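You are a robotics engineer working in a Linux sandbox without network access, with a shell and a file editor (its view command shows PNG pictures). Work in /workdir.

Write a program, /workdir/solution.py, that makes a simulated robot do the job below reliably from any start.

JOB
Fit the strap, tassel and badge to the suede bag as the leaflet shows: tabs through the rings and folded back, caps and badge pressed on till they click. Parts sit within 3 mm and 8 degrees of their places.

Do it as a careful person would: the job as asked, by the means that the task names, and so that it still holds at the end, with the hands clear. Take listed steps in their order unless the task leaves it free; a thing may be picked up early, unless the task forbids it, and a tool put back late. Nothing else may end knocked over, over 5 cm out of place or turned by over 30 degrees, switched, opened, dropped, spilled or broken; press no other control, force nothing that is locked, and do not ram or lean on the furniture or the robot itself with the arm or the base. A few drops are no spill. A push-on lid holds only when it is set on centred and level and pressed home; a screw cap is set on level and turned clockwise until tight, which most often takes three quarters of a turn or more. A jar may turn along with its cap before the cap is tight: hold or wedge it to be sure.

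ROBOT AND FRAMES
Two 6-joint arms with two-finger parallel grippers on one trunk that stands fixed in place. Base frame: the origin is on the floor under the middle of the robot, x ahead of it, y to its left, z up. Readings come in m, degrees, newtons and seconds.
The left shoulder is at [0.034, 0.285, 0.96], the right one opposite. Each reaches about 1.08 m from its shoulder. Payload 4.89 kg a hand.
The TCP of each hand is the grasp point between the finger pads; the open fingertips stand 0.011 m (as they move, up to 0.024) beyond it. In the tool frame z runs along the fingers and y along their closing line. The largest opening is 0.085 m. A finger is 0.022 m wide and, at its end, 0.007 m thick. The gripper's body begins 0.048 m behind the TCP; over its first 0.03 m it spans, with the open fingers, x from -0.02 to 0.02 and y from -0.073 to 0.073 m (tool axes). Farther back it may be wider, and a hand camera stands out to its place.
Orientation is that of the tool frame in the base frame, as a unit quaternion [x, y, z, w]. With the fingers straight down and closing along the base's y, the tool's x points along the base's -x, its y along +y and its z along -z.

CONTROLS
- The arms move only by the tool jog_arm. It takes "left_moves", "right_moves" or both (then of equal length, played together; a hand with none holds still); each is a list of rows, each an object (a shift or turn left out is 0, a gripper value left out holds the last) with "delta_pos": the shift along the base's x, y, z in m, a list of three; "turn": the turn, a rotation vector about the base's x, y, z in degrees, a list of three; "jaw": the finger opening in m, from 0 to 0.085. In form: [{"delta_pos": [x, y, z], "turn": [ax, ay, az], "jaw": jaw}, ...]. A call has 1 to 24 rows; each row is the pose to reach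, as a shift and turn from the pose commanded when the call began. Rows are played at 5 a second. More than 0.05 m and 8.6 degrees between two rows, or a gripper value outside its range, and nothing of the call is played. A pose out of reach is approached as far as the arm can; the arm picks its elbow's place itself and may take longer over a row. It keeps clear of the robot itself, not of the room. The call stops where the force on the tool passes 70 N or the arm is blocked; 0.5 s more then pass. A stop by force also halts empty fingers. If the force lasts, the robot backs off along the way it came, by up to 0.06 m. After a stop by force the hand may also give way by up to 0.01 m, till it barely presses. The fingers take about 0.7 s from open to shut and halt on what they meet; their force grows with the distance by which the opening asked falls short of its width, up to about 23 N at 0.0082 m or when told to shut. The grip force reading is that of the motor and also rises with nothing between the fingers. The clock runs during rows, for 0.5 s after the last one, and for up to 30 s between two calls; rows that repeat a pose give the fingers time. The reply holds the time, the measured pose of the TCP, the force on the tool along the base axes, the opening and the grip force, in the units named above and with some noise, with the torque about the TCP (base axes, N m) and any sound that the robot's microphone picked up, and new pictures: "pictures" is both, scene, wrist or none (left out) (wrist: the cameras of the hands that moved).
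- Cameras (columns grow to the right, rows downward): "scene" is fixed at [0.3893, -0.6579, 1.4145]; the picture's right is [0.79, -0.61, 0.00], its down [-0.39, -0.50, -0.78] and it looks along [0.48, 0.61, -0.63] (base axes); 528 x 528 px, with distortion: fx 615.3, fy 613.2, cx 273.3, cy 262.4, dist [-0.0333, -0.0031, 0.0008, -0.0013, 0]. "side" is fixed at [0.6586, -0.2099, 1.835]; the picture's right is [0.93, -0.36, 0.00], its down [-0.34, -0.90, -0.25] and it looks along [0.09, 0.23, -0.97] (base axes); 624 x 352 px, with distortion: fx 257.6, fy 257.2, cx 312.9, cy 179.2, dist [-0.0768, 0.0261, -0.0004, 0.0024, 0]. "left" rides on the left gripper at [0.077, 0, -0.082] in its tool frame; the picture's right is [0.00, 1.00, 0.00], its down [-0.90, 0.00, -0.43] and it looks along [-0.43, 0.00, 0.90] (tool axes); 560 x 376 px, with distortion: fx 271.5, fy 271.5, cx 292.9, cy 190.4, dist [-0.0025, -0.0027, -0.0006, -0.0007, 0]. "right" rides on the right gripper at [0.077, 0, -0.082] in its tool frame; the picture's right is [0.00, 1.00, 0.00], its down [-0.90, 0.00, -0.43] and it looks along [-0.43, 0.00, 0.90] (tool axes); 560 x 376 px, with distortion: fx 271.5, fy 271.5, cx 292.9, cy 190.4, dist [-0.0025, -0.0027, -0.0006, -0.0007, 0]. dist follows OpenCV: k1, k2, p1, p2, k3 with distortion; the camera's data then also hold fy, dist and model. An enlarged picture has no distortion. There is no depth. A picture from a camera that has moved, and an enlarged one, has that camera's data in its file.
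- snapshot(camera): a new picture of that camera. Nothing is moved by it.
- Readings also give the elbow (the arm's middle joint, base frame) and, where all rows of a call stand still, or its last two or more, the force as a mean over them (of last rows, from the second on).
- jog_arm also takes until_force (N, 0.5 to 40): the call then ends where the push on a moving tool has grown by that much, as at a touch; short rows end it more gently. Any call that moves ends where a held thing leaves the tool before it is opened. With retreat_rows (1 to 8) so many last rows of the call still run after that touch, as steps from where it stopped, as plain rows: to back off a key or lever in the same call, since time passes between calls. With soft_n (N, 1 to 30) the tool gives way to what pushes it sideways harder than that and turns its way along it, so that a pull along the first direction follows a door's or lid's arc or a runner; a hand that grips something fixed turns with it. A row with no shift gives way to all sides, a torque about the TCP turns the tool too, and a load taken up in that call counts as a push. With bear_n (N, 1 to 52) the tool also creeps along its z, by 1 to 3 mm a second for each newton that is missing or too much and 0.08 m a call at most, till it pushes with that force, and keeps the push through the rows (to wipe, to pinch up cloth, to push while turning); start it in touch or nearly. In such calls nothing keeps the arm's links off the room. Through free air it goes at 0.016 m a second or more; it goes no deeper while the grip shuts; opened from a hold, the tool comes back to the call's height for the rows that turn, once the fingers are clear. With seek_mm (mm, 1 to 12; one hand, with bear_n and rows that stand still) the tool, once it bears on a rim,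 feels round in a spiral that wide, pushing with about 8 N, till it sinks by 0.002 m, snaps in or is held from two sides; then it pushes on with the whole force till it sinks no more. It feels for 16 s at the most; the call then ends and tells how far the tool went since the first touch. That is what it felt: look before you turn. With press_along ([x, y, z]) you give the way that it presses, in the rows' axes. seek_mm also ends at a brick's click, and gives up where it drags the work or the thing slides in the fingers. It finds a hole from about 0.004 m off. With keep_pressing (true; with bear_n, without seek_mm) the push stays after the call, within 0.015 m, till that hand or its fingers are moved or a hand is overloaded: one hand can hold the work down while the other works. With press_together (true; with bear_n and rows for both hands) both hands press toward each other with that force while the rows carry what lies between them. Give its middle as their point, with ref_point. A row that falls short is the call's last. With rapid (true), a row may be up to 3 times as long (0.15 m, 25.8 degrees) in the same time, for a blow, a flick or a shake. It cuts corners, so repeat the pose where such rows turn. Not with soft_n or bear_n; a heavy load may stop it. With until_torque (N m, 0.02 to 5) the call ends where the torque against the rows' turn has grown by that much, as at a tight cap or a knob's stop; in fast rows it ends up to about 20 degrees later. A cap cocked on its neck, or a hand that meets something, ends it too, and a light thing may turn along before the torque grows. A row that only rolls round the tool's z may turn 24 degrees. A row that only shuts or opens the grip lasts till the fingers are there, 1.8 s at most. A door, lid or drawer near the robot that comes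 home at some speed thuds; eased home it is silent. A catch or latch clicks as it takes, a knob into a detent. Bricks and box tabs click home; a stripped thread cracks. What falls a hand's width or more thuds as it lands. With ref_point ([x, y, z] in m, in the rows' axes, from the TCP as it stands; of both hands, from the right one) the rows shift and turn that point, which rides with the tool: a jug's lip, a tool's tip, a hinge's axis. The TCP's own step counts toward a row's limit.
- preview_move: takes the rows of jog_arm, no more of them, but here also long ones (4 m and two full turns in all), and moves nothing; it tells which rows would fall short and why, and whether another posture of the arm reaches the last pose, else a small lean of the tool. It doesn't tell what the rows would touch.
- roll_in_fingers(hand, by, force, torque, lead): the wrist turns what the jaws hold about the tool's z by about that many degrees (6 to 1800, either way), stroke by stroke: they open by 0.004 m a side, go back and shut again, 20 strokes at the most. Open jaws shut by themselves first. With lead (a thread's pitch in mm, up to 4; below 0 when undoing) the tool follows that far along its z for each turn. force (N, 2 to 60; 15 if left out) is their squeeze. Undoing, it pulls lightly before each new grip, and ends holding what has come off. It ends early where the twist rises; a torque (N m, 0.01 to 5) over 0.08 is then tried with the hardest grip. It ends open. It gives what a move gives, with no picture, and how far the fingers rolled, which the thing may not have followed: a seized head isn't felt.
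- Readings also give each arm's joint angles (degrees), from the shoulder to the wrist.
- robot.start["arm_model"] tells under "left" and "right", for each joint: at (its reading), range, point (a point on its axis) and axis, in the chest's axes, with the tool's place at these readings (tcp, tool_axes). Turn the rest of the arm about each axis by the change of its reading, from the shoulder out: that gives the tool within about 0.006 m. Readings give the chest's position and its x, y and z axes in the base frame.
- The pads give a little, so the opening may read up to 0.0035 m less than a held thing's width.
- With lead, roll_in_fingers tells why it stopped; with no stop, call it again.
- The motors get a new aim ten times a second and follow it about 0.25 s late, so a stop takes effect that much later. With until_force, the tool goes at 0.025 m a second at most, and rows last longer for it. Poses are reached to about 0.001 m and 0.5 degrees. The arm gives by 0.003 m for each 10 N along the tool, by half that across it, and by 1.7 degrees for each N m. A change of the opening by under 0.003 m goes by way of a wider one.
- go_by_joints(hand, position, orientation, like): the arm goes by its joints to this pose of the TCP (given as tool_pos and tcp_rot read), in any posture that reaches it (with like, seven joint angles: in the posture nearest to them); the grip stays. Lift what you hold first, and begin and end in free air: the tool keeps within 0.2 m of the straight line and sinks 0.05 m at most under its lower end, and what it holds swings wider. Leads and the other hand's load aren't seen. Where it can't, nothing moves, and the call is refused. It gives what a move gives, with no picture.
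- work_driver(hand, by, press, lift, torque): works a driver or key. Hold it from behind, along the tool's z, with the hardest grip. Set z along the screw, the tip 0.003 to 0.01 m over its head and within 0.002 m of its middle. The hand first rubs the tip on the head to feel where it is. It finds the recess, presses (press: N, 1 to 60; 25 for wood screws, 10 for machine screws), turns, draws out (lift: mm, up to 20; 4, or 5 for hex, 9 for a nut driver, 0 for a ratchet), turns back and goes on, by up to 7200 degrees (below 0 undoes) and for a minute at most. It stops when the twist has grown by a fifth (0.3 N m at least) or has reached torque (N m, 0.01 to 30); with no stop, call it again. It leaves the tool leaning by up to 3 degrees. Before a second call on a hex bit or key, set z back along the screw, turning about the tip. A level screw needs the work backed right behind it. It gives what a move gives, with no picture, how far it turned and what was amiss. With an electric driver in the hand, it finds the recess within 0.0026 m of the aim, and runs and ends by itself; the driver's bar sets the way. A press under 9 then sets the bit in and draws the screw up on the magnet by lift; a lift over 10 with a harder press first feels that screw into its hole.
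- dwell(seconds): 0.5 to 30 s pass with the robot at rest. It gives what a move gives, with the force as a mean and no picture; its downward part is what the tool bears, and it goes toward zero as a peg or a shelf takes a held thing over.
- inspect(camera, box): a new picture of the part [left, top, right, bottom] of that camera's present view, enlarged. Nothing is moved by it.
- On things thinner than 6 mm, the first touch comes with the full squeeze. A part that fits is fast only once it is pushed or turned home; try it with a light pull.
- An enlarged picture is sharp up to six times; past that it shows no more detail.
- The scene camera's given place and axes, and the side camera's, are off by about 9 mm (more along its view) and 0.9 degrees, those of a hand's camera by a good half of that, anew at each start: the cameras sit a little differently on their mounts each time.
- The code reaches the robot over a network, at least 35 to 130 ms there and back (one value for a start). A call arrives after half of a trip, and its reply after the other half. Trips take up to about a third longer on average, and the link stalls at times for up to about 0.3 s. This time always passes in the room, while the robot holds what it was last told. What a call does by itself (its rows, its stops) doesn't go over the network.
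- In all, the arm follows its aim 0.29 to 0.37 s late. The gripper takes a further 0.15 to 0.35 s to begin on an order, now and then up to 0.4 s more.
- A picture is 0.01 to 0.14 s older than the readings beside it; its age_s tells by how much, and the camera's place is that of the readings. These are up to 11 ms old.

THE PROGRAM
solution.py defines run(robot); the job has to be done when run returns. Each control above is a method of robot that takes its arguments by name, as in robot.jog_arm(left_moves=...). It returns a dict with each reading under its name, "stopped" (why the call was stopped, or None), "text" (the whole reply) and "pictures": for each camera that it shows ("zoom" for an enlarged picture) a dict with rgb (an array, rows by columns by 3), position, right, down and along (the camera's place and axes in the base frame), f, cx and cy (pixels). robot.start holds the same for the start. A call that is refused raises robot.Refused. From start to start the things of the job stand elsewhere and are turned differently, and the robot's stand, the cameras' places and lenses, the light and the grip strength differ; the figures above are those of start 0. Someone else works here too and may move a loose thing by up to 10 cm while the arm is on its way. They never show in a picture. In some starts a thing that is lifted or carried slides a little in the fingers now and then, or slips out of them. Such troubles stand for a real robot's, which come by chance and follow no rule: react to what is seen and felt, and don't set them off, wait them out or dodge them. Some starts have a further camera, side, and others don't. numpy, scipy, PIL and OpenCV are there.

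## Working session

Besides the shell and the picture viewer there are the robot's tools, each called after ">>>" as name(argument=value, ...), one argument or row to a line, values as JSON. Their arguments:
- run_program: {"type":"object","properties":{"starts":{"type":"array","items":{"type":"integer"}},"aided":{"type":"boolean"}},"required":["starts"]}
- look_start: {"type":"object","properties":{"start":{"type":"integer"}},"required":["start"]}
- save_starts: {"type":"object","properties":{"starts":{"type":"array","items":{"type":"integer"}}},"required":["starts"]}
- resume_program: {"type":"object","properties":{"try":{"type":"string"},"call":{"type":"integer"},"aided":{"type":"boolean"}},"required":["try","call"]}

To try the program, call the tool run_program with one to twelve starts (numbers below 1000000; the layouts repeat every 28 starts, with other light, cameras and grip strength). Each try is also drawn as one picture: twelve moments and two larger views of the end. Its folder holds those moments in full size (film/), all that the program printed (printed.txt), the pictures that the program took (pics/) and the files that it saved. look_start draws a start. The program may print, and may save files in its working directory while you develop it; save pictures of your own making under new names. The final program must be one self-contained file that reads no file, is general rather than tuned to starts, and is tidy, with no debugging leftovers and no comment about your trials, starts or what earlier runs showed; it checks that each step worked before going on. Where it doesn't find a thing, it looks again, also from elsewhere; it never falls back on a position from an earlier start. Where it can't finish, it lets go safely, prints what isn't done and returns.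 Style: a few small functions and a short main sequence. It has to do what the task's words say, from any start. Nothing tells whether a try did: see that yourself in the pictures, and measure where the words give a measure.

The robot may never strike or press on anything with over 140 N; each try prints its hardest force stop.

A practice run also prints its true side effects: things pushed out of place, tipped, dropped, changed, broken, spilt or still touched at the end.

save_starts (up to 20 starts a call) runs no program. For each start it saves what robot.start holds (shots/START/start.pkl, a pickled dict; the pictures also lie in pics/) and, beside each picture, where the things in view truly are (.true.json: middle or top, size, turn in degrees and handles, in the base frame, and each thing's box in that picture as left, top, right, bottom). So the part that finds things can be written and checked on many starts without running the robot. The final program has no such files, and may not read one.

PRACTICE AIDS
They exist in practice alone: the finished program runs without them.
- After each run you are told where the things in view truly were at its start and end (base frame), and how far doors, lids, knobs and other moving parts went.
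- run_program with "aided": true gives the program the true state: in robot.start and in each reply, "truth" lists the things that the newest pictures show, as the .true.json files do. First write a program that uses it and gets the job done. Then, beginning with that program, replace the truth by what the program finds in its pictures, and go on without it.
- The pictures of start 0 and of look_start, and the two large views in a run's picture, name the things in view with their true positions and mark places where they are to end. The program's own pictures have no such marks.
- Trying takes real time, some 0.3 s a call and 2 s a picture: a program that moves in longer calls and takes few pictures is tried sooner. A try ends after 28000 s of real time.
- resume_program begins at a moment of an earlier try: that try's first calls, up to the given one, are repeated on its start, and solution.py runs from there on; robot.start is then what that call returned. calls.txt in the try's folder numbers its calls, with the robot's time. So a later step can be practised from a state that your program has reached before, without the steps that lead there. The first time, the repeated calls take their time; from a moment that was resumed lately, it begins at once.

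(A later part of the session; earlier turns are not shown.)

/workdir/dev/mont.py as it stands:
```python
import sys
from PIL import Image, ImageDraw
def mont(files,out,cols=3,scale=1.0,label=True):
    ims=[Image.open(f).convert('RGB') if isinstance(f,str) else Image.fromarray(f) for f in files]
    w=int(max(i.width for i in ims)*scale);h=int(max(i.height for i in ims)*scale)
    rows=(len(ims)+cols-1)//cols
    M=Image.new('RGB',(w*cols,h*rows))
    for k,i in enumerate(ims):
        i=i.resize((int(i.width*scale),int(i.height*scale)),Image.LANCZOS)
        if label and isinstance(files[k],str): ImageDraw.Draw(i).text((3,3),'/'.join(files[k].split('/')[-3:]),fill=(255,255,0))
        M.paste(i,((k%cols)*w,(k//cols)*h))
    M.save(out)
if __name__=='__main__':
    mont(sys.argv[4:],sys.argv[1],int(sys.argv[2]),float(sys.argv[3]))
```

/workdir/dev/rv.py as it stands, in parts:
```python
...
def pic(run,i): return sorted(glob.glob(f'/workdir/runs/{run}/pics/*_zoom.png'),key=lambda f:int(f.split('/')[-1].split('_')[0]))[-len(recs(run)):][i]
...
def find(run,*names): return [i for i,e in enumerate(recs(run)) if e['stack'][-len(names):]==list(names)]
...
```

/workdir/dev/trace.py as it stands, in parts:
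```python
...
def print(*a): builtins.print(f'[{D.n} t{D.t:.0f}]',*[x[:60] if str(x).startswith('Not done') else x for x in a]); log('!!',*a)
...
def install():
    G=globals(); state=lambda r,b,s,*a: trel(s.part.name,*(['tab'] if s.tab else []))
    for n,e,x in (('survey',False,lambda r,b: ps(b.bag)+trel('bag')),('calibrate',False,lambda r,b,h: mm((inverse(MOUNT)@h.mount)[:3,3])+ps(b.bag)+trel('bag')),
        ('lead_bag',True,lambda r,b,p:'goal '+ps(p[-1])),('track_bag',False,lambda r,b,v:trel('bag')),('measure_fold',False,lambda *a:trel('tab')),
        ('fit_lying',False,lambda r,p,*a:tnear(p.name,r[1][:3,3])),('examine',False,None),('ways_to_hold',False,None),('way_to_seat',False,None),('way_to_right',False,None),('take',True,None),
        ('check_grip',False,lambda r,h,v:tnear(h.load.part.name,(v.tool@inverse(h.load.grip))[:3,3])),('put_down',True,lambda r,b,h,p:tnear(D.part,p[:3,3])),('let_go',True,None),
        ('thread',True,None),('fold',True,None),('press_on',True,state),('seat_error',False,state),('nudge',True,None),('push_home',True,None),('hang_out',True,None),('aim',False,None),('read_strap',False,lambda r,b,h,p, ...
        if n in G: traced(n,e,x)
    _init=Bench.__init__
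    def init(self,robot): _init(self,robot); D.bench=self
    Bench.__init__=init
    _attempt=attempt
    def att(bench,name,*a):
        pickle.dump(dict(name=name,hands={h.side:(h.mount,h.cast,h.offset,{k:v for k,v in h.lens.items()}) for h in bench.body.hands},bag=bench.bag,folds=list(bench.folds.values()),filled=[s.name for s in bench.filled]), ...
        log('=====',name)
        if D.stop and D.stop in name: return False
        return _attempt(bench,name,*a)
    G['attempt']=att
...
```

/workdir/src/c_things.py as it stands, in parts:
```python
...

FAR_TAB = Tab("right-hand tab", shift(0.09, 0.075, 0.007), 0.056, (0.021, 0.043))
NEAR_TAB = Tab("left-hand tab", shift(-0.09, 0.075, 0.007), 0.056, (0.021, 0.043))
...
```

View /workdir/v/a.png

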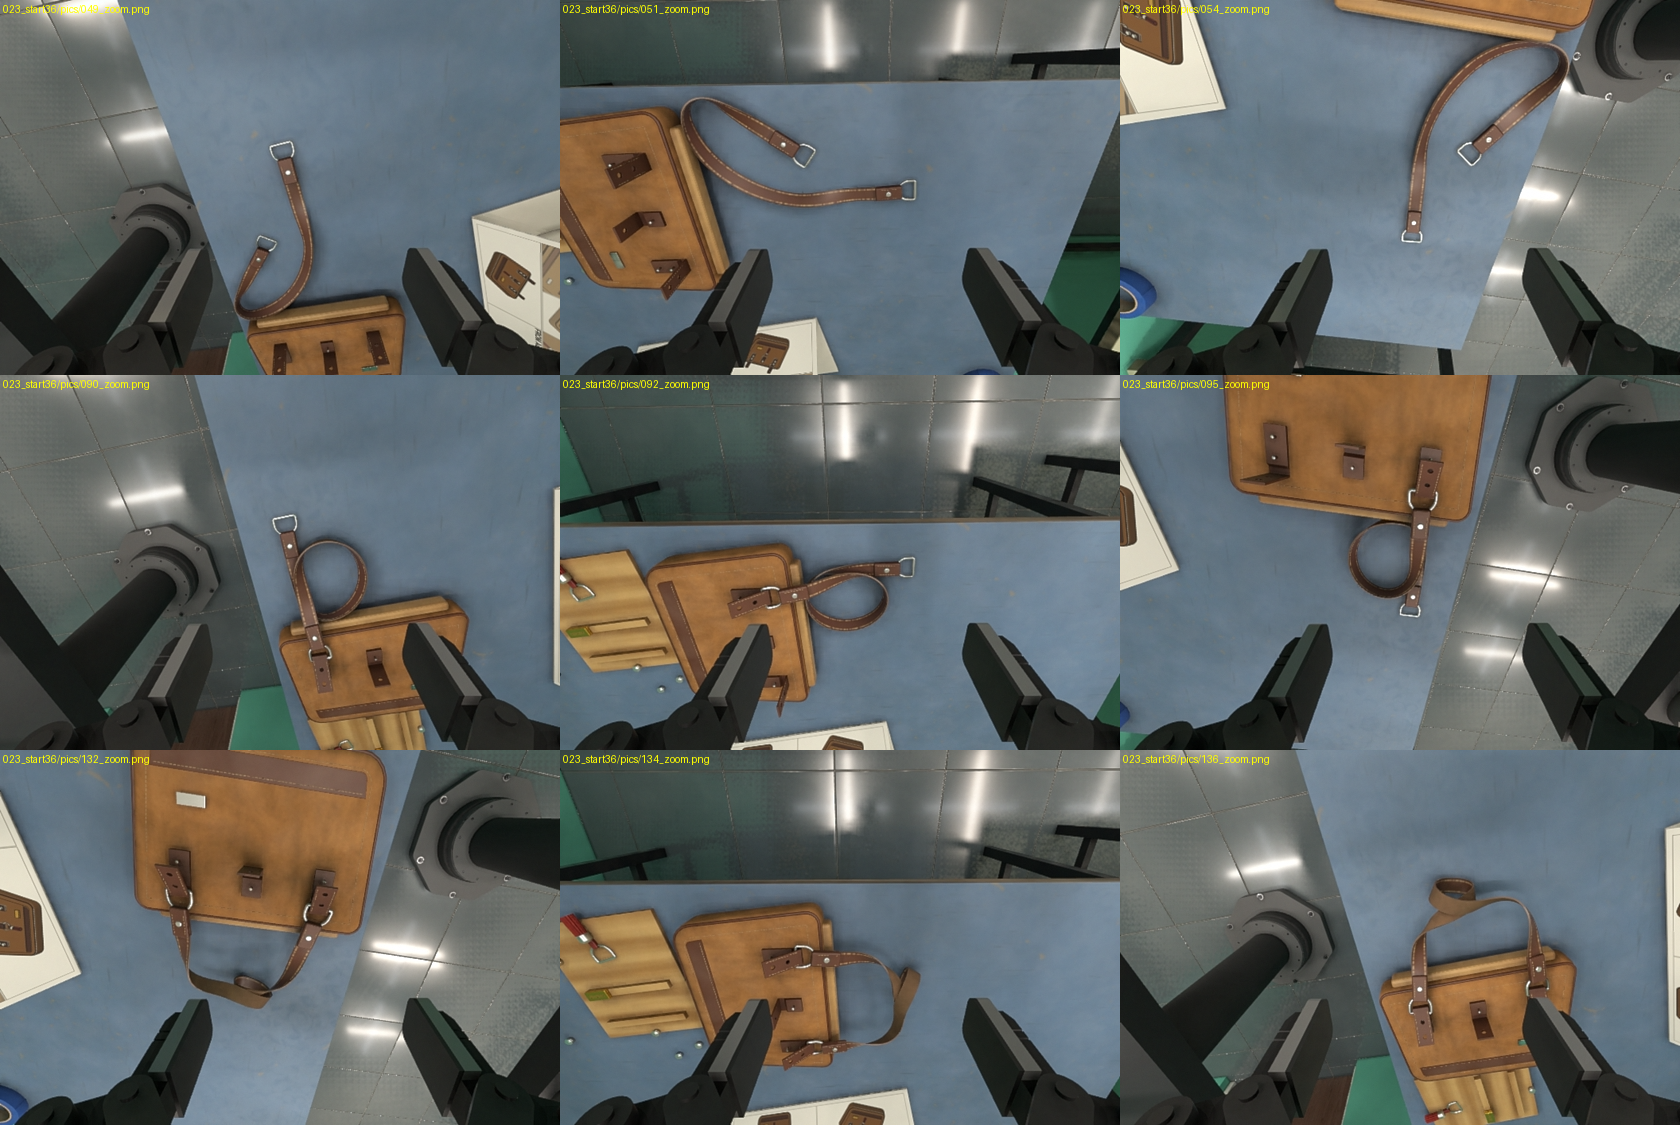

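```bash
cd /workdir; for r in 023_start36 023_start38 023_start39 023_start30 023_start32 023_start33 023_start35 023_start37 023_start41; do echo == $r; grep -h "follow_strap\|read_strap\|> roll_over\|> spread" runs/$r/trace.txt | sed 's/n=[0-9]* //; s/follow_strap//; s/-hand tab//' | awk '{ if ($0 ~ /read_strap|>/) {print buf " | " $0; buf=""} else {buf=buf " " $3 "/" substr($4,1,1) "/" $NF} }' | cut -c1-170; done; cat dev/fb.py dev/s8.py; grep -n "STRAP_\|^LINK" src/c_things.py
```

```text
== 023_start36
 0.319/r/90 0.591/l/-157 0.277/r/13 0.585/l/-136 | 43 t84  read_strap strap ring on the left (-154, '(-48.2 155.2 -45.7)') TRUE L
 0.334/r/-1090 0.310/r/-163 0.357/r/-318 0.340/r/1696 | 76 t145  read_strap strap ring on the right None TRUE R
 0.210/l/100 0.215/l/97 0.205/l/91 0.195/l/93 | 112 t207  read_strap strap ring on the left None TRUE L
 0.292/r/41 0.276/r/368 0.230/r/102 0.291/r/694 | 121 t227  read_strap strap ring on the right None TRUE R
 0.195/l/93 0.201/l/106 0.213/l/77 0.199/l/119 | 130 t246  read_strap strap ring on the left None TRUE L
 0.325/r/901 0.184/r/145 0.299/r/-43 0.262/r/86 | 139 t267  read_strap strap ring on the right None TRUE R
== 023_start38
 0.298/r/765 0.581/l/-185 0.234/r/22 0.591/l/-184 | 41 t81  read_strap strap ring on the left (-172, '(-34.5 177.7 -42.4)') TRUE L
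 0.335/r/435 0.356/r/-367 0.300/r/78 0.319/r/50 | 75 t144  read_strap strap ring on the right None TRUE R
 0.202/l/106 0.205/l/95 0.189/l/93 0.202/l/88 | 105 t202  read_strap strap ring on the left None TRUE L
 0.259/r/-41 0.229/r/240 0.229/r/6 0.234/r/94 | 114 t223  read_strap strap ring on the right None TRUE R
 0.204/l/110 0.197/l/78 0.248/l/-197 0.278/l/-4 | 123 t244  read_strap strap ring on the left None TRUE L
 0.327/r/-248 0.333/r/-206 0.327/r/-257 0.327/r/-214 | 132 t265  read_strap strap ring on the right None TRUE R
== 023_start39
 0.304/r/-151 0.263/l/-439 0.330/r/-117 0.216/l/611 | 41 t77  read_strap strap ring on the right None TRUE L
 0.319/l/-95 0.284/l/-35 0.294/l/-165 0.230/l/300 | 72 t132  read_strap strap ring on the left (-131, '(90.4 367.5 -53.9)') TRUE R
 | 79 t148  > roll_over  strap ring on the left
 0.244/l/-93 0.383/l/-9 0.388/l/-21 0.376/l/-5 | 125 t225  read_strap strap ring on the left (34, '(-5.8 330.0 -42.6)') TRUE R
== 023_start30
 0.382/r/115 0.544/l/98 0.390/r/43 0.541/l/83 | 42 t82  read_strap strap ring on the left (95, '(4.2 467.3 -42.7)') TRUE L
 0.350/r/15 0.535/l/67 0.370/r/70 0.524/l/70 | 70 t130  read_strap strap ring on the left (59, '(0.3 464.1 -43.2)') TRUE L
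 0.591/r/-62 0.586/r/-65 0.586/r/-76 0.586/r/-83 | 100 t188  read_strap strap ring on the right (-105, '(-43.9 354.9 -45.7)') TRUE R
 0.605/l/-22 0.599/l/-9 0.593/l/-10 0.593/l/-1 | 128 t239  read_strap strap ring on the left (32, '(10.1 314.2 -43.5)') TRUE L
== 023_start32
 0.372/r/-68 0.527/l/75 0.344/r/-91 0.519/l/94 | 41 t76  read_strap strap ring on the left (66, '(21.2 341.7 -42.0)') TRUE L
 0.556/r/431 0.558/r/431 0.564/r/418 0.557/r/421 | 76 t142  read_strap strap ring on the right (417, '(-14.8 329.9 -43.6)') TRUE R
 | 83 t156  > roll_over  strap ring on the right
 0.640/l/-21 0.643/l/-20 0.641/l/-25 0.640/l/-27 | 154 t280  read_strap strap ring on the left (15, '(30.6 313.1 -43.6)') TRUE L
 | 154 t280  > spread_strap  strap ring on the left
 0.655/r/-1 0.666/r/-2 0.653/r/1 0.638/r/7 | 169 t313  read_strap strap ring on the right (-35, '(0.6 318.7 -43.8)') TRUE R
== 023_start33
 0.615/r/20 0.219/l/134 0.607/r/17 0.143/l/-79 | 41 t76  read_strap strap ring on the right (27, '(87.7 338.3 -43.7)') TRUE R
 0.600/l/15 0.589/l/15 0.601/l/17 0.598/l/22 | 83 t144  read_strap strap ring on the left (54, '(86.8 353.9 -44.6)') TRUE L
 0.633/l/-3 0.641/l/-12 0.649/l/-10 0.635/l/-4 | 111 t190  read_strap strap ring on the left (25, '(8.9 305.3 -41.9)') TRUE L
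== 023_start35
 0.325/r/223 0.271/l/594 0.288/r/-67 0.312/l/-74 | 43 t86  read_strap strap ring on the right None TRUE R
 0.554/l/339 0.552/l/327 0.551/l/326 0.563/l/308 | 75 t149  read_strap strap ring on the left (339, '(-31.0 186.4 -40.7)') TRUE L
 0.665/l/6 0.670/l/11 0.669/l/15 0.644/l/10 | 106 t210  read_strap strap ring on the left (40, '(-22.0 316.0 -43.7)') TRUE L
 | 106 t210  > spread_strap  strap ring on the left
 0.661/r/11 0.650/r/5 0.640/r/19 0.657/r/14 | 121 t243  read_strap strap ring on the right (-29, '(-2.9 319.3 -42.8)') TRUE R
== 023_start37
 0.370/r/211 0.247/l/-74 0.387/r/186 0.246/l/-32 | 42 t80  read_strap strap ring on the right (155, '(-226.5 251.3 -237.5)') TRUE R
 0.309/l/45 0.301/l/76 0.415/l/102 0.313/l/54 | 73 t141  read_strap strap ring on the left None TRUE L
 | 81 t158  > roll_over  strap ring on the left
 0.217/l/1551 0.233/l/-510 0.275/l/-45 0.263/l/841 | 129 t241  read_strap strap ring on the left (16, '(12.8 220.3 -10.5)') TRUE L
 | 129 t241  > spread_strap  strap ring on the left
 0.481/r/-342 0.434/r/-259 0.494/r/-348 0.475/r/-287 | 143 t274  read_strap strap ring on the right (-389, '(2.5 237.5 -50.5)') TRUE R
 | 149 t287  > roll_over  strap ring on the right
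 0.584/l/-22 0.576/l/-30 0.591/l/-21 0.589/l/-26 | 220 t405  read_strap strap ring on the left (16, '(34.6 312.3 -44.7)') TRUE L
 | 220 t405  > spread_strap  strap ring on the left
 0.562/r/-5 0.560/r/-1 0.564/r/3 0.566/r/4 | 234 t436  read_strap strap ring on the right (-32, '(-5.7 315.1 -42.9)') TRUE R
== 023_start41
 0.157/r/-133 0.543/l/-117 0.179/r/-126 0.554/l/-121 | 42 t78  read_strap strap ring on the left (-97, '(87.2 205.4 -45.3)') TRUE L
 0.526/r/383 0.519/r/380 0.508/r/381 0.515/r/397 | 74 t139  read_strap strap ring on the right (392, '(23.3 259.5 -43.0)') TRUE R
 | 82 t154  > roll_over  strap ring on the right
 0.608/l/-19 0.621/l/-25 0.620/l/-23 0.608/l/-21 | 149 t278  read_strap strap ring on the left (14, '(37.1 312.0 -43.6)') TRUE L
 | 149 t278  > spread_strap  strap ring on the left
 0.614/r/7 0.599/r/2 0.611/r/10 0.592/r/4 | 163 t310  read_strap strap ring on the right (-34, '(-1.7 315.3 -41.7)') TRUE R
# offline bench at picture i of a traced run
from rv import *
def fbench(run,i):
    R=recs(run); e=R[i]
    st=[pickle.load(open(f,'rb')) for f in sorted(glob.glob(f'/workdir/runs/{run}/state*.pkl'),key=lambda f:int(f.split('state')[-1][:-4])) if int(f.split('state')[-1][:-4])<=e['n']][-1]
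    class Rb: start={'pictures':{s:st['hands'][s][3] for s in SIDES},**{s+k:v for s in SIDES for k,v in (('_tool_pos',[.6,0,1]),('_tcp_rot',[0,1,0,0]),('_width',.085))}}
    b=Bench(Rb)
    for h in b.body.hands:
        h.mount,h.cast,h.offset,_=st['hands'][h.side]; h.pose=e['tool'] if h.side==e['side'] else h.rest
    sv=[k for k in find(run,'survey') if k<=i][-2:]
    b.bag,b.board=R[sv[-1]+1]['bag'],R[sv[-1]+1]['board']; b.map_table([rview(run,k) for k in sv])
    b.bag,b.board=e['bag'],e['board']; b.folds=dict(zip(TABS,st['folds']))
    b.filled={s for s in (*RING_SEATS,*CAP_SEATS,TASSEL_SEAT,BADGE_SEAT) if s.name in st['filled']}
    return b
exec(open('/tmp/s7.py').read().split("if __name__=='__main__':\n    if sys")[0])
REST=np.array([np.interp(np.arange(34),[0,4,7,10,23,26,29,33],v) for v in ([0,0,6,9,9,6,0,0],[5,9,9,0,0,-9,-9,-5],[0,0,-2,-3,-3,-2,0,0])]).T
def trace(views,ring,front,SH,side,keep=150,kids=20,seed=0,floor=0.25,js=(12,6,2),pen=0.04,soft=(90,25,8)):
    rng=np.random.default_rng(seed)
    paths=(ring@shift(y=0.025))[None,None]; tot=np.zeros(1); last=np.zeros((1,3))
    for c in REST*(1,side,side):
        par=rng.integers(len(paths),size=keep*kids)
        jit=rng.laplace(size=(len(par),3))
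        bend=(0.8,0.5,0)*last[par]+jit*js
        half=turn(*(bend+c).T/2)
        mid=paths[par,-1]@half@shift(y=LINK); new=mid@half
        sc=np.mean([link_score(v,mid,SH,floor) for v in views],0)
        e=carry(new,[(-.012,0,0),(.012,0,0)]); sunk=((TABLE-e[...,2]).clip(0)*(e[...,0]>front)).max(1)
        t=tot[par]+sc-pen*np.sum(np.abs(jit),1)-100*sunk-0.3*np.sum((bend/soft)**2,1)
        o=np.argsort(-t+0.15*rng.gumbel(size=len(t)))[:keep]; o=o[np.argsort(-t[o])]
        paths=np.concatenate([paths[par[o]],new[o,None]],1); tot=t[o]; last=bend[o]
    return paths[0],tot[0]
SH=mk(halo=False)
for s in map(int,sys.argv[1:]):
    V,front,ab=CASES[s]
    for who,(a,b) in zip('LR',(ab,ab[::-1])):
        if 20<a['tilt']<160: continue
        r=[]
        for side in (1,-1)[::1 if who=='L' else -1]:
          for seed in (0,1,2):
            P,t=trace(V,tpose(a),front,SH,side,seed=seed); d=np.linalg.norm(P[-1,:3,3]-b['centre'])
            r.append(f'{t:.0f}:'+(f'{sum(winding(P)):.0f}'+('' if abs(tilt(P[-1])-b['tilt'])<35 else '?') if d<0.045 else 'X'))
          r.append('|')
        print(s,who,*r,flush=True)
87:STRAP_TABS, TABS = (FAR_TAB, NEAR_TAB), (FAR_TAB, NEAR_TAB, MIDDLE_TAB)
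120:LINK, STRAP_END, STRAP_MIDDLE = 0.015, shift(y=0.025), shift(0, 0.318, -0.044)
121:STRAP_AT_EASE = np.transpose([np.interp(np.arange(34), [0, 4, 7, 10, 23, 26, 29, 33], degrees) for degrees in
123:STRAP_LINK = Shape(*(line((x, -LINK, 0), (x, 0, 0), pitch=LINK / 2) for x in (-0.012, 0.012)),
160:RING_SEATS = [Seat(f"strap ring on the {tab.name}", RING, tab.root @ shift(0, 0.0262, -0.002), tab) for tab in STRAP_TABS]
```

```bash
cd /workdir; cat src/g_handling.py; cat dev/rv.py | head -60
```

```text
# ---------------------------------------------------------------- taking and putting down

# A part in the fingers: the tool's pose in the part's frame, and the opening.
Load = namedtuple("Load", "part grip width")
LEANS = np.array([-60, -52, -44, -36, -28, -21, -14, -7, 0, 7, 14, 21, 28, 36, 44, 52, 60])
JAW_PLAY, STRAP_HEADROOM = 0.016, 0.1


def loads_for(hand, pose, part, hold):
    """The grips of one hold that are within reach and give the pads enough to bear on, with their costs."""
    frame = pose @ hold.frame
    slope = np.degrees(np.arcsin(frame[2, 1].clip(-1, 1)))
    lean, offset, depth = np.tile(grid(LEANS, np.arange(-8, 9, 2) / 1000, np.array([0, 1, 2, 3, 4, 6, 9]) / 1000).T, 2)
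    side = np.repeat([0, 180], len(lean) // 2)
    tips = shift(*frame[:3, 3]) @ turn(z=heading(frame)) @ turn(x=slope) @ pointing(side, lean) @ shift(offset, 0, depth)
    across, _, beyond_tip = carry(inverse(tips) @ frame, hold.contact).T
    cover = np.mean(np.clip(-np.maximum(np.abs(across) - 0.0105, beyond_tip) / 0.001 + 0.5, 0, 1), 0)
    tools = tips @ shift(z=-tip_length(hold.width))
    costs = (0.004 * np.abs(lean) + (lean / 55) ** 2 + 2 * (1 - cover) + 25 * np.abs(offset) + 0.025 * abs(slope) + 5 * hold.width
             + 0.0006 * np.abs(hand.roll(tools) - hand.roll(hand.pose)))
    above_sole = carry(tools, finger_sections(hold.width)[0][0] * (1, 0, 1))[..., 2].min(1) > carry(pose, part.hull)[:, 2].min() - 0.003
    fit = (cover > 0.45) & above_sole & hand.reaches(tools) & hand.reaches(raised(tools, 0.03)) & (abs(slope) < 42)
    return inverse(pose) @ tools[fit], costs[fit]


def crowding(plans, tools, hull):
    """A price for how near the hand comes to obstacles at each pose."""
    prices, near = np.zeros(len(tools)), np.ones(len(tools), bool)
    for heights, price in plans:
        near[near] = clearance(heights, tools[near], hull) < 0.0005
        prices[near] = price
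    return prices


def priced_plans(bench, but):
    """Plans of the obstacles with ever less margin, each with the price of touching it."""
    plans = [(bench.obstacles(margin, but), price) for margin, price in ((0.006, 0.25), (0.004, 0.5), (0.002, 1.5), (0, 3))]
    return [*plans, (-widened(-plans[-1][0], CELL), np.inf)]


def ways_to_hold(bench, hand, part, pose, but=None):
    """The costs and loads of the ways in which a hand can take a part as it lies, the best first."""
    plans, ways = priced_plans(bench, but), []
    for hold in part.holds:
        grips, costs = loads_for(hand, pose, part, hold)
        costs += crowding(plans, pose @ grips, hand_hull(hold.width, hold.width + JAW_PLAY))
        ways += [(cost, Load(part, grip, hold.width)) for cost, grip in zip(costs, grips) if cost < np.inf]
    return sorted(ways, key=lambda way: way[0])


def way_to_seat(bench, hand, seat, pose, ways):
    """The best load with which the hand can also bring the part to its seat, and the part's pose on the bag."""
    places, plans = every(seat.pose, seat.part.twins), priced_plans(bench, seat)[:3]
    best = np.inf, None, None
    for batch in itertools.takewhile(lambda batch: batch[0][0] < best[0] and tilt(pose) < 60, batches(ways, 100)):
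        grips, width = np.array([load.grip for _, load in batch]), max(load.width for _, load in batch)
        tools = bench.bag @ places @ grips[:, None]
        turned = hand.roll(pose @ grips)[:, None] - hand.roll(tools)
        costs = np.array([cost for cost, _ in batch])[:, None] + 0.0006 * np.abs(turned)
        if seat.tab:
            costs += 0.8 * (grips[:, None, 1, 0] > 0)
        fit = (costs < best[0]) & hand.reaches(tools, 0.01) & hand.reaches(raised(tools, 0.08 if seat.tab else 0.02), 0.01)
        if seat.part is RING and bench.filled:
            fit &= np.abs(winding_after(bench.lay, (hand, grips[:, None], pose, bench.bag @ places))) < 180
        prices = crowding(plans, tools[fit], hand_hull(batch[0][1].width, width + 0.01))
        costs[fit] += np.where(prices < plans[-1][1], prices, np.inf)
        costs[~fit] = np.inf
        way, twin = np.unravel_index(costs.argmin(), costs.shape)
        best = min(best, (costs[way, twin], batch[way][1], places[twin]), key=lambda choice: choice[0])
    return best[1:]


def squeezed(load, width):
    """A load once the fingers have closed to a width. The pads may have squared the part up to another hold."""
    if abs(width - load.width) < 0.003:
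        return load
    for hold in load.part.holds:
        frame = inverse(load.grip) @ hold.frame
        if abs(width - hold.width) < 0.002 and abs(frame[1, 1]) > 0.6:
            squaring = Rotation.align_vectors([[0, np.sign(frame[1, 1]), 0]], [frame[:3, 1]])[0].as_rotvec(degrees=True)
            frame = shift(*frame[:3, 3] * (1, 0, 1)) @ turn(*squaring) @ shift(*-frame[:3, 3]) @ frame
            return Load(load.part, hold.frame @ inverse(frame), hold.width)
    raise Setback(f"the fingers did not close on the {load.part.name} as meant")


def take(bench, hand, pose, load):
    """Closes the fingers on a part, after a last look from just above it."""
    part = load.part
    travel(bench, hand, raised(pose @ load.grip, 0.03), load.width + JAW_PLAY, 0.07 if part is RING else 0.018)
    score, pose = refit(part, [hand.look(pose[:3, 3], 0.035 + size_of(part))], pose, (0.01, 0.01, 0, 0, 0, 1))
    if score < 0.6 * LEAST_LIKENESS:
        raise Setback(f"the {part.name} is no longer where it was")
    goal = pose @ load.grip
    for height, within in ((0.012, 0.002), (0.003, 0.001), (0, 0.0007)):
        hand.ease(raised(goal, height), within, until_force=4)
    if gap(hand.pose, goal) > 0.0025:
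        raise Setback(f"something keeps the fingers from the {part.name}")
    hand.set_jaw(0)
    ahead, _, deeper = (inverse(goal) @ hand.pose)[:3, 3]
    hand.load = squeezed(load._replace(grip=load.grip @ shift(ahead, 0, deeper)), hand.width)
    bench.note_lying(part, pose, False)


def release(hand, play=JAW_PLAY, back=0.022):
    """Opens the fingers and draws them back."""
    hand.set_jaw(min(WIDEST, hand.width + play))
    hand.load = None
    hand.move(raised(hand.pose @ shift(z=-back), 0.004), step=0.012)


def check_grip(hand, view):
    """Measures how the part sits in the fingers, as far as one picture shows it: across the line of sight."""
    part, pose = hand.load.part, view.tool @ inverse(hand.load.grip)
    x, _, z = carry(inverse(view.tool), pose[:3, 3]) - hand.mount[:3, 3]
    axes = view.tool @ turn(y=np.degrees(np.arctan2(x, z)))
    seeds = shift(*np.outer(axes[:3, 0], np.arange(-8, 9) / 1000)) @ pose
    firm = search(part.shape, [view], seeds, (0.001, 0.0003, 0, 0.1, 0.1, 0.1), 0.001, 0.0002, axes)
    swung = search(part.shape, [view], seeds, (0.003, 0.0003, 0, 1, 5, 1), 0.002, 0.0002, axes)
    score, pose = swung if swung[0] > 1.2 * firm[0] else firm
    if score < 0.5 * LEAST_LIKENESS:
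        raise Setback(f"the {part.name} does not sit well in the fingers")
    hand.load = hand.load._replace(grip=inverse(pose) @ view.tool)


def way_to_right(bench, hand, pose, ways):
    """A load and a pose to put the part down in, as nearly face up as the hand can turn it at one go."""
    part, ways = ways[0][1].part, ways[:3000]
    grips = np.array([load.grip for _, load in ways])
    angles = np.arange(-170, 181, 10)
    attitudes = np.concatenate([turn(x=angles), turn(y=angles)])
    ups, hull = attitudes[:, 2, :3].T, hand_hull(ways[0][1].width, ways[0][1].width + JAW_PLAY)
    sole = np.min(part.hull @ ups, 0)
    drop = (sole - np.vstack([np.min(carry(batch, hull) @ ups, 1) for batch in batches(grips, 200)])).clip(0)
    lean = np.degrees(np.arccos(np.clip(-grips[:, :3, 2] @ ups, -1, 1)))
    costs = (np.array([cost for cost, _ in ways])[:, None] + (lean / 55) ** 2 + 150 * drop + np.where(lean > 66, np.inf, 0)
             + np.interp(tilt(attitudes), [0, 25, 40, 60, 90, 110, 180], [0, 0.2, 0.8, 4, 4, 6, 12]))
    spot, heights = bench.free_spot(hand, pose[:3, 3]), bench.obstacles(0.008)
    yaws, best = np.arange(-180, 180, 10), (np.inf, None, None)
    for way, attitude in zip(*np.unravel_index(np.argsort(costs, None)[:1500], costs.shape)):
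        if costs[way, attitude] >= best[0]:
            break
        lift = drop[way, attitude] - sole[attitude] + 0.001
        places = raised(shift(*spot), lift) @ turn(z=heading(pose) + yaws) @ attitudes[attitude]
        totals = costs[way, attitude] + 0.0005 * np.abs(yaws)
        fit = (totals < best[0]) & hand.reaches(places @ grips[way], 0.015)
        fit[fit] = clearance(heights, places[fit] @ grips[way], hull) > 0.0005
        if fit.any():
            best = totals[fit].min(), ways[way][1], places[fit][totals[fit].argmin()]
    if best[1] is None:
        raise Setback(f"there is no way to lay the {part.name} down better")
    return best[1:]


def put_down(bench, hand, place):
    goal = place @ hand.load.grip
    travel(bench, hand, raised(goal, 0.012), headroom=STRAP_HEADROOM if hand.load.part is RING else 0.018)
    for height in (0.003, 0):
        hand.ease(raised(goal, height), 0.001, until_force=3)
    bench.lead = hand, place[:3, 3]
    bench.note_lying(hand.load.part, place, True)
    release(hand, back=0.015 + 0.6 * size_of(hand.load.part))


def find_hold(bench, part):
    """A hand that sees a loose part of a kind, how that part lies, and the ways to take it."""
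    hand, pose = locate(bench, part)
    ways = ways_to_hold(bench, hand, part, pose)
    if not ways:
        bench.duds.append((pose @ part.heart)[:3, 3])
        raise Astray(f"the fingers cannot get at the {part.name}")
    return hand, pose, ways


def fetch(bench, seat):
    """Finds a part for a seat, lays it face up if need be and picks it up.
    Returns the hand and the pose that the part is to have on the bag."""
    for _ in range(5):
        hand, pose, ways = find_hold(bench, seat.part)
        load, place = way_to_seat(bench, hand, seat, pose, ways)
        if load:
            take(bench, hand, pose, load)
            return hand, place
        load, place = way_to_right(bench, hand, pose, ways)
        take(bench, hand, pose, load)
        put_down(bench, hand, place)
    raise Setback(f"the {seat.part.name} will not lie face up")
# replay the views of a traced run
import sys; sys.path.insert(0,'/workdir/dev')
from off import *
from mont import mont
import functools, glob
np.set_printoptions(precision=4,suppress=True,linewidth=200)
@functools.lru_cache(None)
def recs(run): return pickle.load(open(f'/workdir/runs/{run}/views.pkl','rb'))
def pic(run,i): return sorted(glob.glob(f'/workdir/runs/{run}/pics/*_zoom.png'),key=lambda f:int(f.split('/')[-1].split('_')[0]))[-len(recs(run)):][i]
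def rview(run,i):
    e=recs(run)[i]; h=FakeHand(e['side']); h.mount=e['mount']; h.width=e['width']; h.cast=e['cast']; h.load=None
    C=e['tool']@MOUNT; rgb=cv2.imread(pic(run,i))[...,::-1].copy()
    v=View(h,dict(rgb=rgb,position=C[:3,3],right=C[:3,0],down=C[:3,1],along=C[:3,2],f=e['focal'],cx=e['centre'][0]+.5,cy=e['centre'][1]+.5)); v.rgb=rgb; v.e=e
    return v
def find(run,*names): return [i for i,e in enumerate(recs(run)) if e['stack'][-len(names):]==list(names)]
def mm(v): return '('+' '.join(f'{1000*x:.1f}' for x in v)+')'
def ps(P): return f'{mm(P[:3,3])}y{heading(P):.1f}t{tilt(P):.0f}'
if __name__=='__main__':
    # rv.py cols scale run:i,j run:k
    ims=[]
    for a in sys.argv[3:]:
        run,ii=a.split(':')
        ims+=[pic(run,int(i)) for i in ii.split(',')]
    mont(ims,'/workdir/v/a.png',int(sys.argv[1]),float(sys.argv[2]))
```

```bash
cd /workdir/dev; cat > q1.py <<'E'
from rv import *
ims=[]
for run,ks in (('023_start38',(0,1,2,5)),('023_start39',(0,1,2)),('023_start35',(0,)),('023_start37',(0,1,2,3))):
    ii=find(run,'read_strap')
    print(run,ii[::3])
    ims+=[pic(run,ii[3*k+1]) for k in ks]
mont(ims,'/workdir/v/a.png',3,1)
E
python q1.py
```

```text
023_start38 [17, 26, 33, 37, 41, 45]
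023_start39 [17, 27, 39]
023_start35 [18, 27, 34, 38]
023_start37 [17, 27, 39, 43, 60, 64]
```

View /workdir/v/a.png

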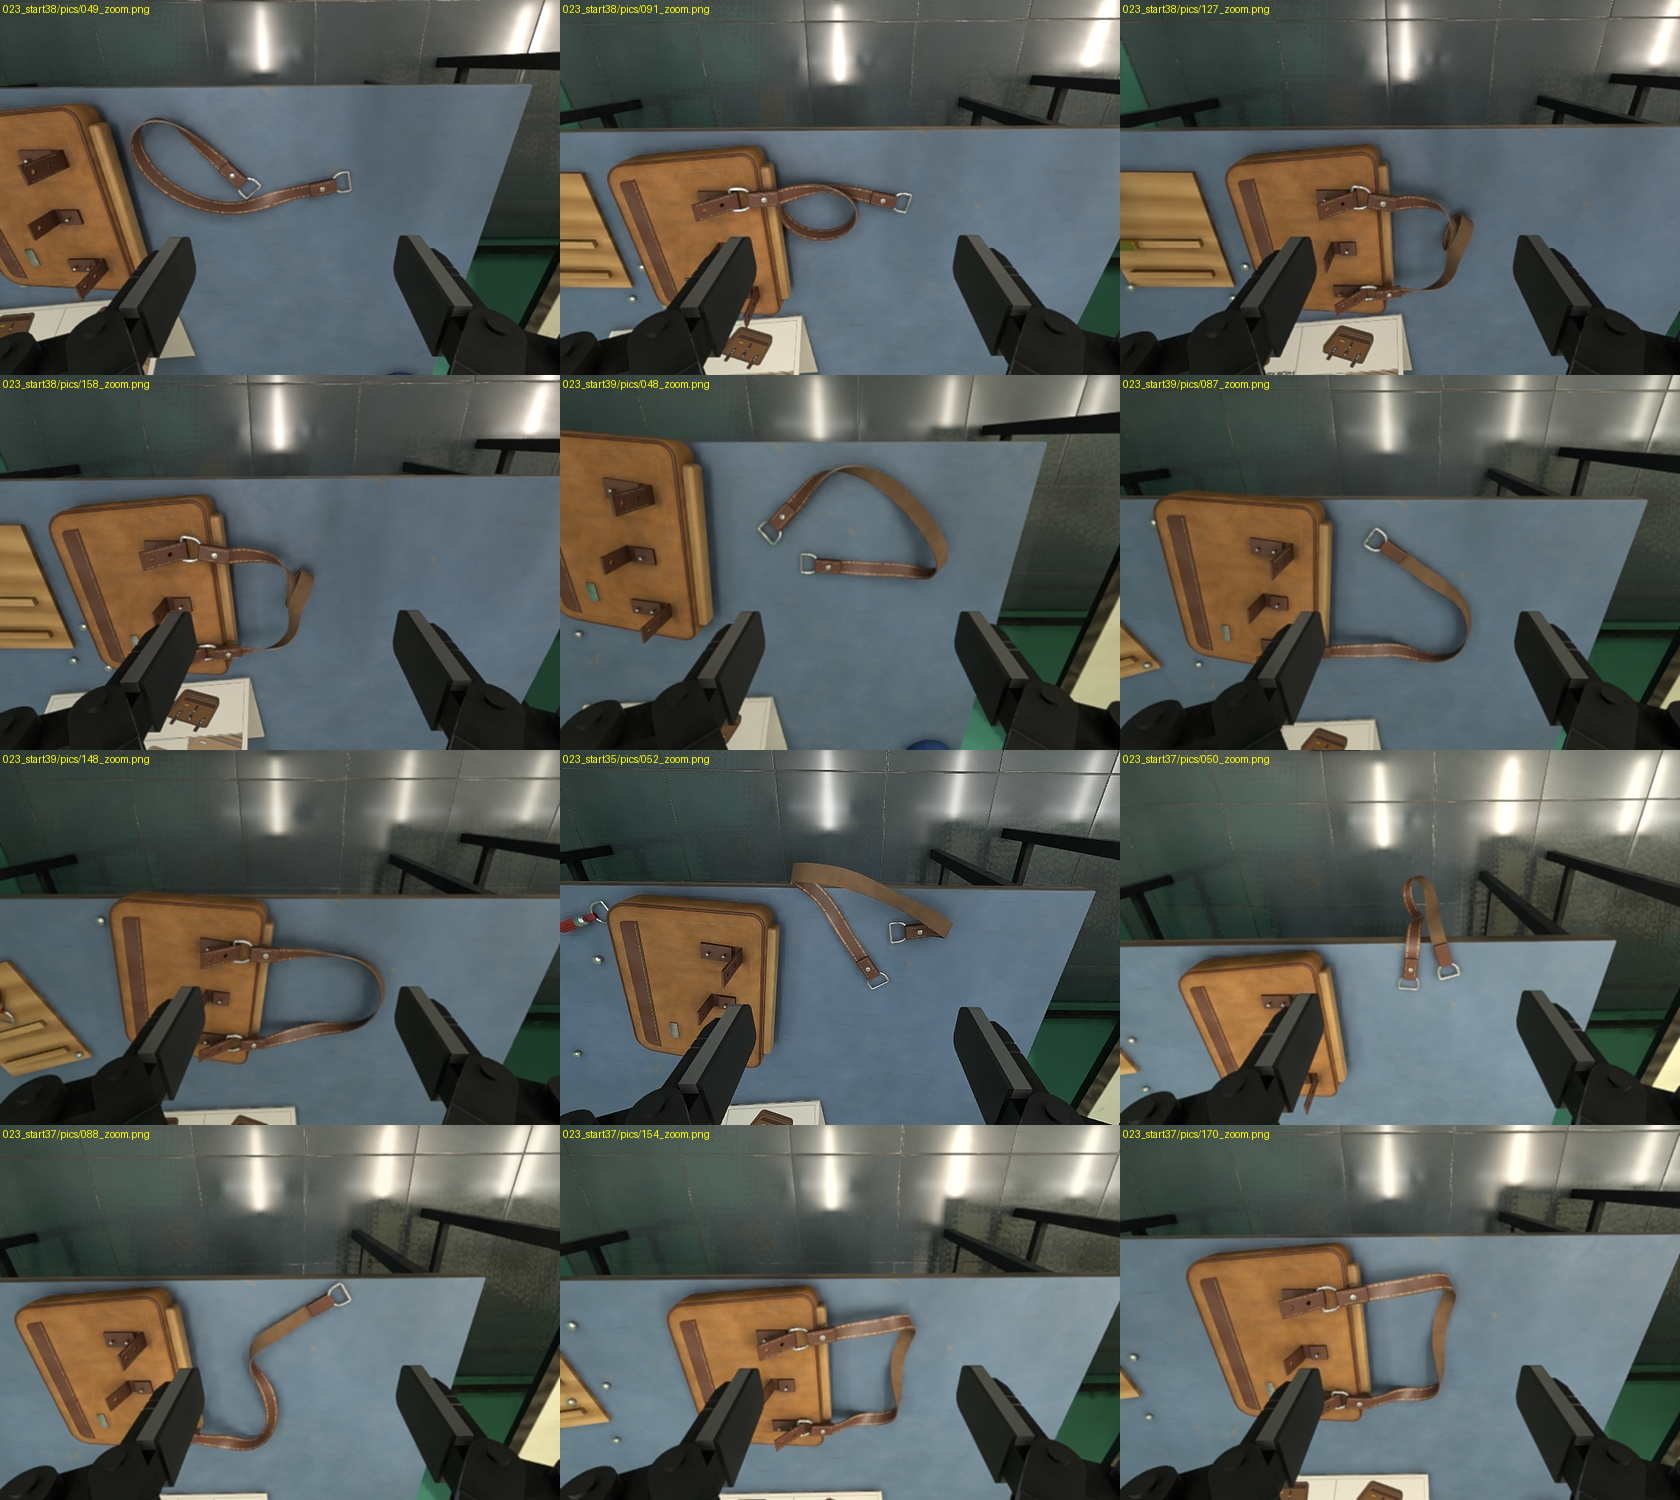

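```bash
cd /workdir; cat src/d_vision.py; sed -n 118,126p src/c_things.py
```

```text
# ---------------------------------------------------------------- pictures

EDGE_BINS = 12
# Middle and spread of each colour, in log(red / blue) and log(green / mean of red and blue).
COLOURS = {"table": (-0.27, 0.03, 0.11, 0.06), "suede": (0.85, 0.08, 0.2, 0.06), "wood": (0.63, 0.12, 0.2, 0.06),
           "leather": (0.44, -0.05, 0.3, 0.06), "brass": (1.16, 0.5, 0.42, 0.22), "red": (1.1, -0.36, 0.4, 0.13),
           "chrome": (0.03, 0.08, 0.17, 0.17), "strap": (0.45, -0.01, 0.33, 0.08),
           "grain": (0.42, -0.045, 0.3, 0.04), "lining": (0.56, 0.035, 0.17, 0.035)}


def fill_hull(image, pixels, value):
    cv2.fillConvexPoly(image, cv2.convexHull(pixels.clip(-2e4, 2e4).round().astype(np.int32)), value)
    return image


def edge_points(logs):
    """The edges of a picture, to a fraction of a pixel: their places, their normals' angles, their weights."""
    smooth = cv2.GaussianBlur(logs, (0, 0), 0.8)
    dx, dy = (cv2.Scharr(smooth, cv2.CV_32F, i, 1 - i, scale=1 / 32) for i in (1, 0))
    xx, yy, xy = (dx * dx).mean(2), (dy * dy).mean(2), (dx * dy).mean(2)
    strength = np.sqrt(np.hypot(xx - yy, 2 * xy))
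    grain, halo = max(0.008, 3.5 * np.percentile(strength, 40)), 0.2 * cv2.dilate(strength, np.ones((9, 9)))
    rows, columns = np.nonzero(strength > np.maximum(grain, halo))
    angles = np.arctan2(2 * xy[rows, columns], (xx - yy)[rows, columns]) / 2
    normals = np.column_stack([np.cos(angles), np.sin(angles)])
    places = np.column_stack([columns, rows])
    foot, before, peak, after, other_foot = (ndimage.map_coordinates(strength, (places + k * normals).T[::-1], order=1)
                                             for k in (-2.5, -1, 0, 1, 2.5))
    rise = peak - np.minimum(foot, other_foot)
    crest = (peak > before) & (peak >= after) & (np.minimum(before, after) > 0) & (rise > np.maximum(grain, 0.45 * peak))
    offset = (after - before)[crest] / (2 * (2 * peak - before - after)[crest])
    return places[crest] + offset[:, None] * normals[crest], angles[crest], 1 / (1 + (0.015 / rise[crest]) ** 2)


class View:
    """A picture from a hand's camera, with its edges and colours."""

    def __init__(self, hand, picture):
        self.hand = hand
        self.tool = hand.offset @ camera_pose(picture) @ inverse(MOUNT)
        self.focal, self.centre = picture["f"], np.array([picture["cx"], picture["cy"]]) - 0.5
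        red, green, blue = cv2.split(cv2.blur(np.log(np.asarray(picture["rgb"], np.float32) + 6), (3, 3)))
        self.tints = np.dstack([red - blue, green - (red + blue) / 2])
        self.size = red.shape[::-1]
        self.clear = self.clear_of_fingers(hand.width)
        self.maps = {}
        places, angles, weights = edge_points(np.log(np.asarray(picture["rgb"], np.float32) + 25))
        keep = self.sample(self.clear, places)
        self.weights = np.append(weights[keep], 0)
        self.index_edges(places[keep], angles[keep])

    @property
    def pose(self):
        return self.tool @ self.hand.mount

    def pixels(self, points):
        """Where points in the camera's frame are in the picture."""
        return self.centre + self.focal * points[..., :2] / np.maximum(points[..., 2:], 0.01)

    def project(self, points):
        return self.pixels(carry(inverse(self.pose), points))

    def cells(self, pixels):
        return tuple(np.clip(pixels[..., i] + 0.5, 0, self.size[i] - 1).astype(int) for i in (1, 0))

    def sample(self, image, pixels):
        return image[self.cells(pixels)]

    def clear_of_fingers(self, width):
        clear = np.zeros(self.size[::-1], np.uint8)
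        clear[2:-2, 2:-2] = 1
        for finger in finger_sections(width, margin=0.0005):
            sections = self.pixels(carry(inverse(self.hand.mount), finger))
            for pair in zip(sections, sections[1:]):
                fill_hull(clear, np.vstack(pair), 0)
        return clear > 0

    def blank_out(self, points):
        """Leaves out of account what a convex thing hides."""
        self.clear = fill_hull(np.uint8(self.clear), self.project(points), 0) > 0

    def index_edges(self, places, angles):
        """Notes for each pixel and direction the nearest edge, and for each edge its plane through the eye."""
        normals = np.column_stack([np.cos(angles), np.sin(angles)])
        planes = unit(np.column_stack([normals, -np.sum(normals * (places - self.centre), 1) / self.focal]))
        self.places = np.vstack([places, [1e4, 1e4]]).astype(np.float32)
        self.planes = np.vstack([planes, [0, 0, 0]]).astype(np.float32)
        self.nearest = np.full((EDGE_BINS, *self.clear.shape), -1, np.int32)
        for k in range(EDGE_BINS):
            chosen = np.flatnonzero(np.abs(np.sin(angles - k * np.pi / EDGE_BINS)) < 0.29)
            if len(chosen):
                numbers = np.full(self.clear.shape, -1, np.int32)
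                numbers[self.cells(places[chosen])] = chosen
                labels = cv2.distanceTransformWithLabels(np.uint8(numbers < 0), cv2.DIST_L2, 5,
                                                         labelType=cv2.DIST_LABEL_PIXEL)[1]
                self.nearest[k] = numbers[numbers >= 0][labels - 1]

    def colour(self, name):
        """How well each pixel has a colour, from 0 to 1."""
        if name not in self.maps:
            misfit = np.sum(((self.tints - self.hand.cast - COLOURS[name][:2]) / COLOURS[name][2:]) ** 2, -1)
            self.maps[name] = self.clear / (1 + (misfit / 1.5) ** 2)
        return self.maps[name]

    def match(self, shape, poses):
        """For a shape at each pose: its outline in the camera's frame, which samples of it are in sight,
        and for each the nearest edge's plane, weight and distance."""
        local = (inverse(self.pose) @ poses).astype(np.float32)
        axes, origin = local[:, :3, :3].transpose(0, 2, 1), local[:, None, :3, 3]
        rim, shown = shape.rim(-(origin @ local[:, :3, :3])[:, 0])
        rim, along = rim @ axes + origin, shape.along @ axes
        course = along[..., :2] * rim[..., 2:] - rim[..., :2] * along[..., 2:]
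        bins = np.rint(np.arctan2(course[..., 0], -course[..., 1]) * EDGE_BINS / np.pi).astype(int) % EDGE_BINS
        pixels = self.pixels(rim)
        rows, columns = self.cells(pixels)
        edges = self.nearest[bins, rows, columns]
        apart = np.maximum(np.linalg.norm(self.places[edges] - pixels, axis=-1) - 1, 0) * np.abs(rim[..., 2]) / self.focal
        planes = self.planes[edges]
        miss = np.maximum(apart, np.abs(np.sum(planes * rim, -1)))
        return rim, shown & self.clear[rows, columns], planes, self.weights[edges], miss


# ---------------------------------------------------------------- fitting shapes to pictures

def colour_likeness(shape, views, poses):
    """How well the colours at each pose are the shape's, from 0 to 1."""
    shares = []
    for colour, probes in shape.probes:
        points, normals = carry(poses, probes[:, :3]), probes[:, 3:6] @ poses[:, :3, :3].transpose(0, 2, 1)
        fitting, probed = 0.35, 0.5
        for view in views:
            pixels = view.project(points)
            in_sight = view.sample(view.clear, pixels) & (np.sum(normals * unit(view.pose[:3, 3] - points), -1) >= probes[:, 6])
            fitting = fitting + np.sum(in_sight * (1 - np.abs(view.sample(view.colour(colour), pixels) - probes[:, 7])), 1)
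            probed = probed + in_sight.sum(1)
        shares.append(fitting / probed)
    return np.exp(np.mean(np.log(shares), 0))


def likeness(shape, views, poses, tolerance):
    """How well the pictures show a shape at each pose, from 0 to 1."""
    poses = np.reshape(poses, (-1, 4, 4))
    if len(poses) > 200:
        return np.concatenate([likeness(shape, views, batch, tolerance) for batch in batches(poses, 200)])
    found, sought = 0.0, 0.0
    for view in views:
        _, shown, _, weights, miss = view.match(shape, poses)
        found = found + np.sum(shown * weights / (1 + (miss / tolerance) ** 2), 1)
        sought = sought + shown.sum(1) + 12 * shown.any(1)
    return found / np.maximum(sought, 1) * colour_likeness(shape, views, poses)


def settle(shape, views, poses, freedom, tolerances, axes=np.eye(4)):
    """Draws each pose to the nearest edges. freedom is how far it may well shift (m) and turn (degrees)
    along and about the given axes."""
    poses = np.array(poses, float).reshape(-1, 4, 4)
    basis = np.kron(np.eye(2), axes[:3, :3]) * [*freedom[:3], *np.radians(freedom[3:])]
    gone = np.zeros((len(poses), 6, 1))
    for tolerance in tolerances:
        stiffness, pull = np.tile(np.eye(6), (len(poses), 1, 1)), -gone
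        for view in views:
            rim, shown, planes, weights, miss = view.match(shape, poses)
            normals, levers = planes @ view.pose[:3, :3].T, carry(view.pose, rim) - poses[:, None, :3, 3]
            slopes = np.concatenate([normals, np.cross(levers, normals)], -1) @ basis
            weighted = slopes.transpose(0, 2, 1) * (shown * weights * (tolerance / (tolerance ** 2 + miss ** 2)) ** 2)[:, None]
            stiffness = stiffness + weighted @ slopes
            pull = pull - weighted @ np.sum(planes * rim, -1, keepdims=True)
        step = np.linalg.solve(stiffness, pull)
        gone += step
        twist = step[..., 0] @ basis.T
        poses[:, :3, :3] = Rotation.from_rotvec(twist[:, 3:]).as_matrix() @ poses[:, :3, :3]
        poses[:, :3, 3] += twist[:, :3]
    return poses


def search(shape, views, seeds, freedom, reach, tolerance, axes=np.eye(4)):
    """The likeness and pose of the best fit, from seeds that are off by up to reach."""
    poses = np.reshape(seeds, (-1, 4, 4))
    for keep, tolerances in zip((60, 20, 8), np.split(np.geomspace(reach, tolerance, 12), 3)):
        scores = likeness(shape, views, poses, tolerances[0])
        poses = settle(shape, views, poses[np.argsort(-scores)[:keep]], freedom, tolerances, axes)
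    scores = likeness(shape, views, poses, tolerance)
    return scores.max(), poses[scores.argmax()]


def batches(items, size):
    return [items[first:first + size] for first in range(0, len(items), size)]


def scattered(poses, spread, step, heights=0.0):
    """Copies of poses, shifted over a square."""
    span = np.arange(-spread, spread + step / 2, step)
    return every(shift(*grid(span, span, heights).T), poses)

# The strap is a chain of links. At ease it forms a bow: so much bends, twists and curves each link, from the left-hand ring on.
LINK, STRAP_END, STRAP_MIDDLE = 0.015, shift(y=0.025), shift(0, 0.318, -0.044)
STRAP_AT_EASE = np.transpose([np.interp(np.arange(34), [0, 4, 7, 10, 23, 26, 29, 33], degrees) for degrees in
                              ([0, 0, 6, 9, 9, 6, 0, 0], [5, 9, 9, 0, 0, -9, -9, -5], [0, 0, -2, -3, -3, -2, 0, 0])])
STRAP_LINK = Shape(*(line((x, -LINK, 0), (x, 0, 0), pitch=LINK / 2) for x in (-0.012, 0.012)),
                   probes=[("strap", has(grid([-0.008, 0.008], [-0.008, 0], 0))),
                           ("grain", has(grid([-0.004, 0.004], -0.004, 0), UP)),
                           ("lining", has(grid([-0.004, 0.004], -0.004, 0), -UP))])
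```

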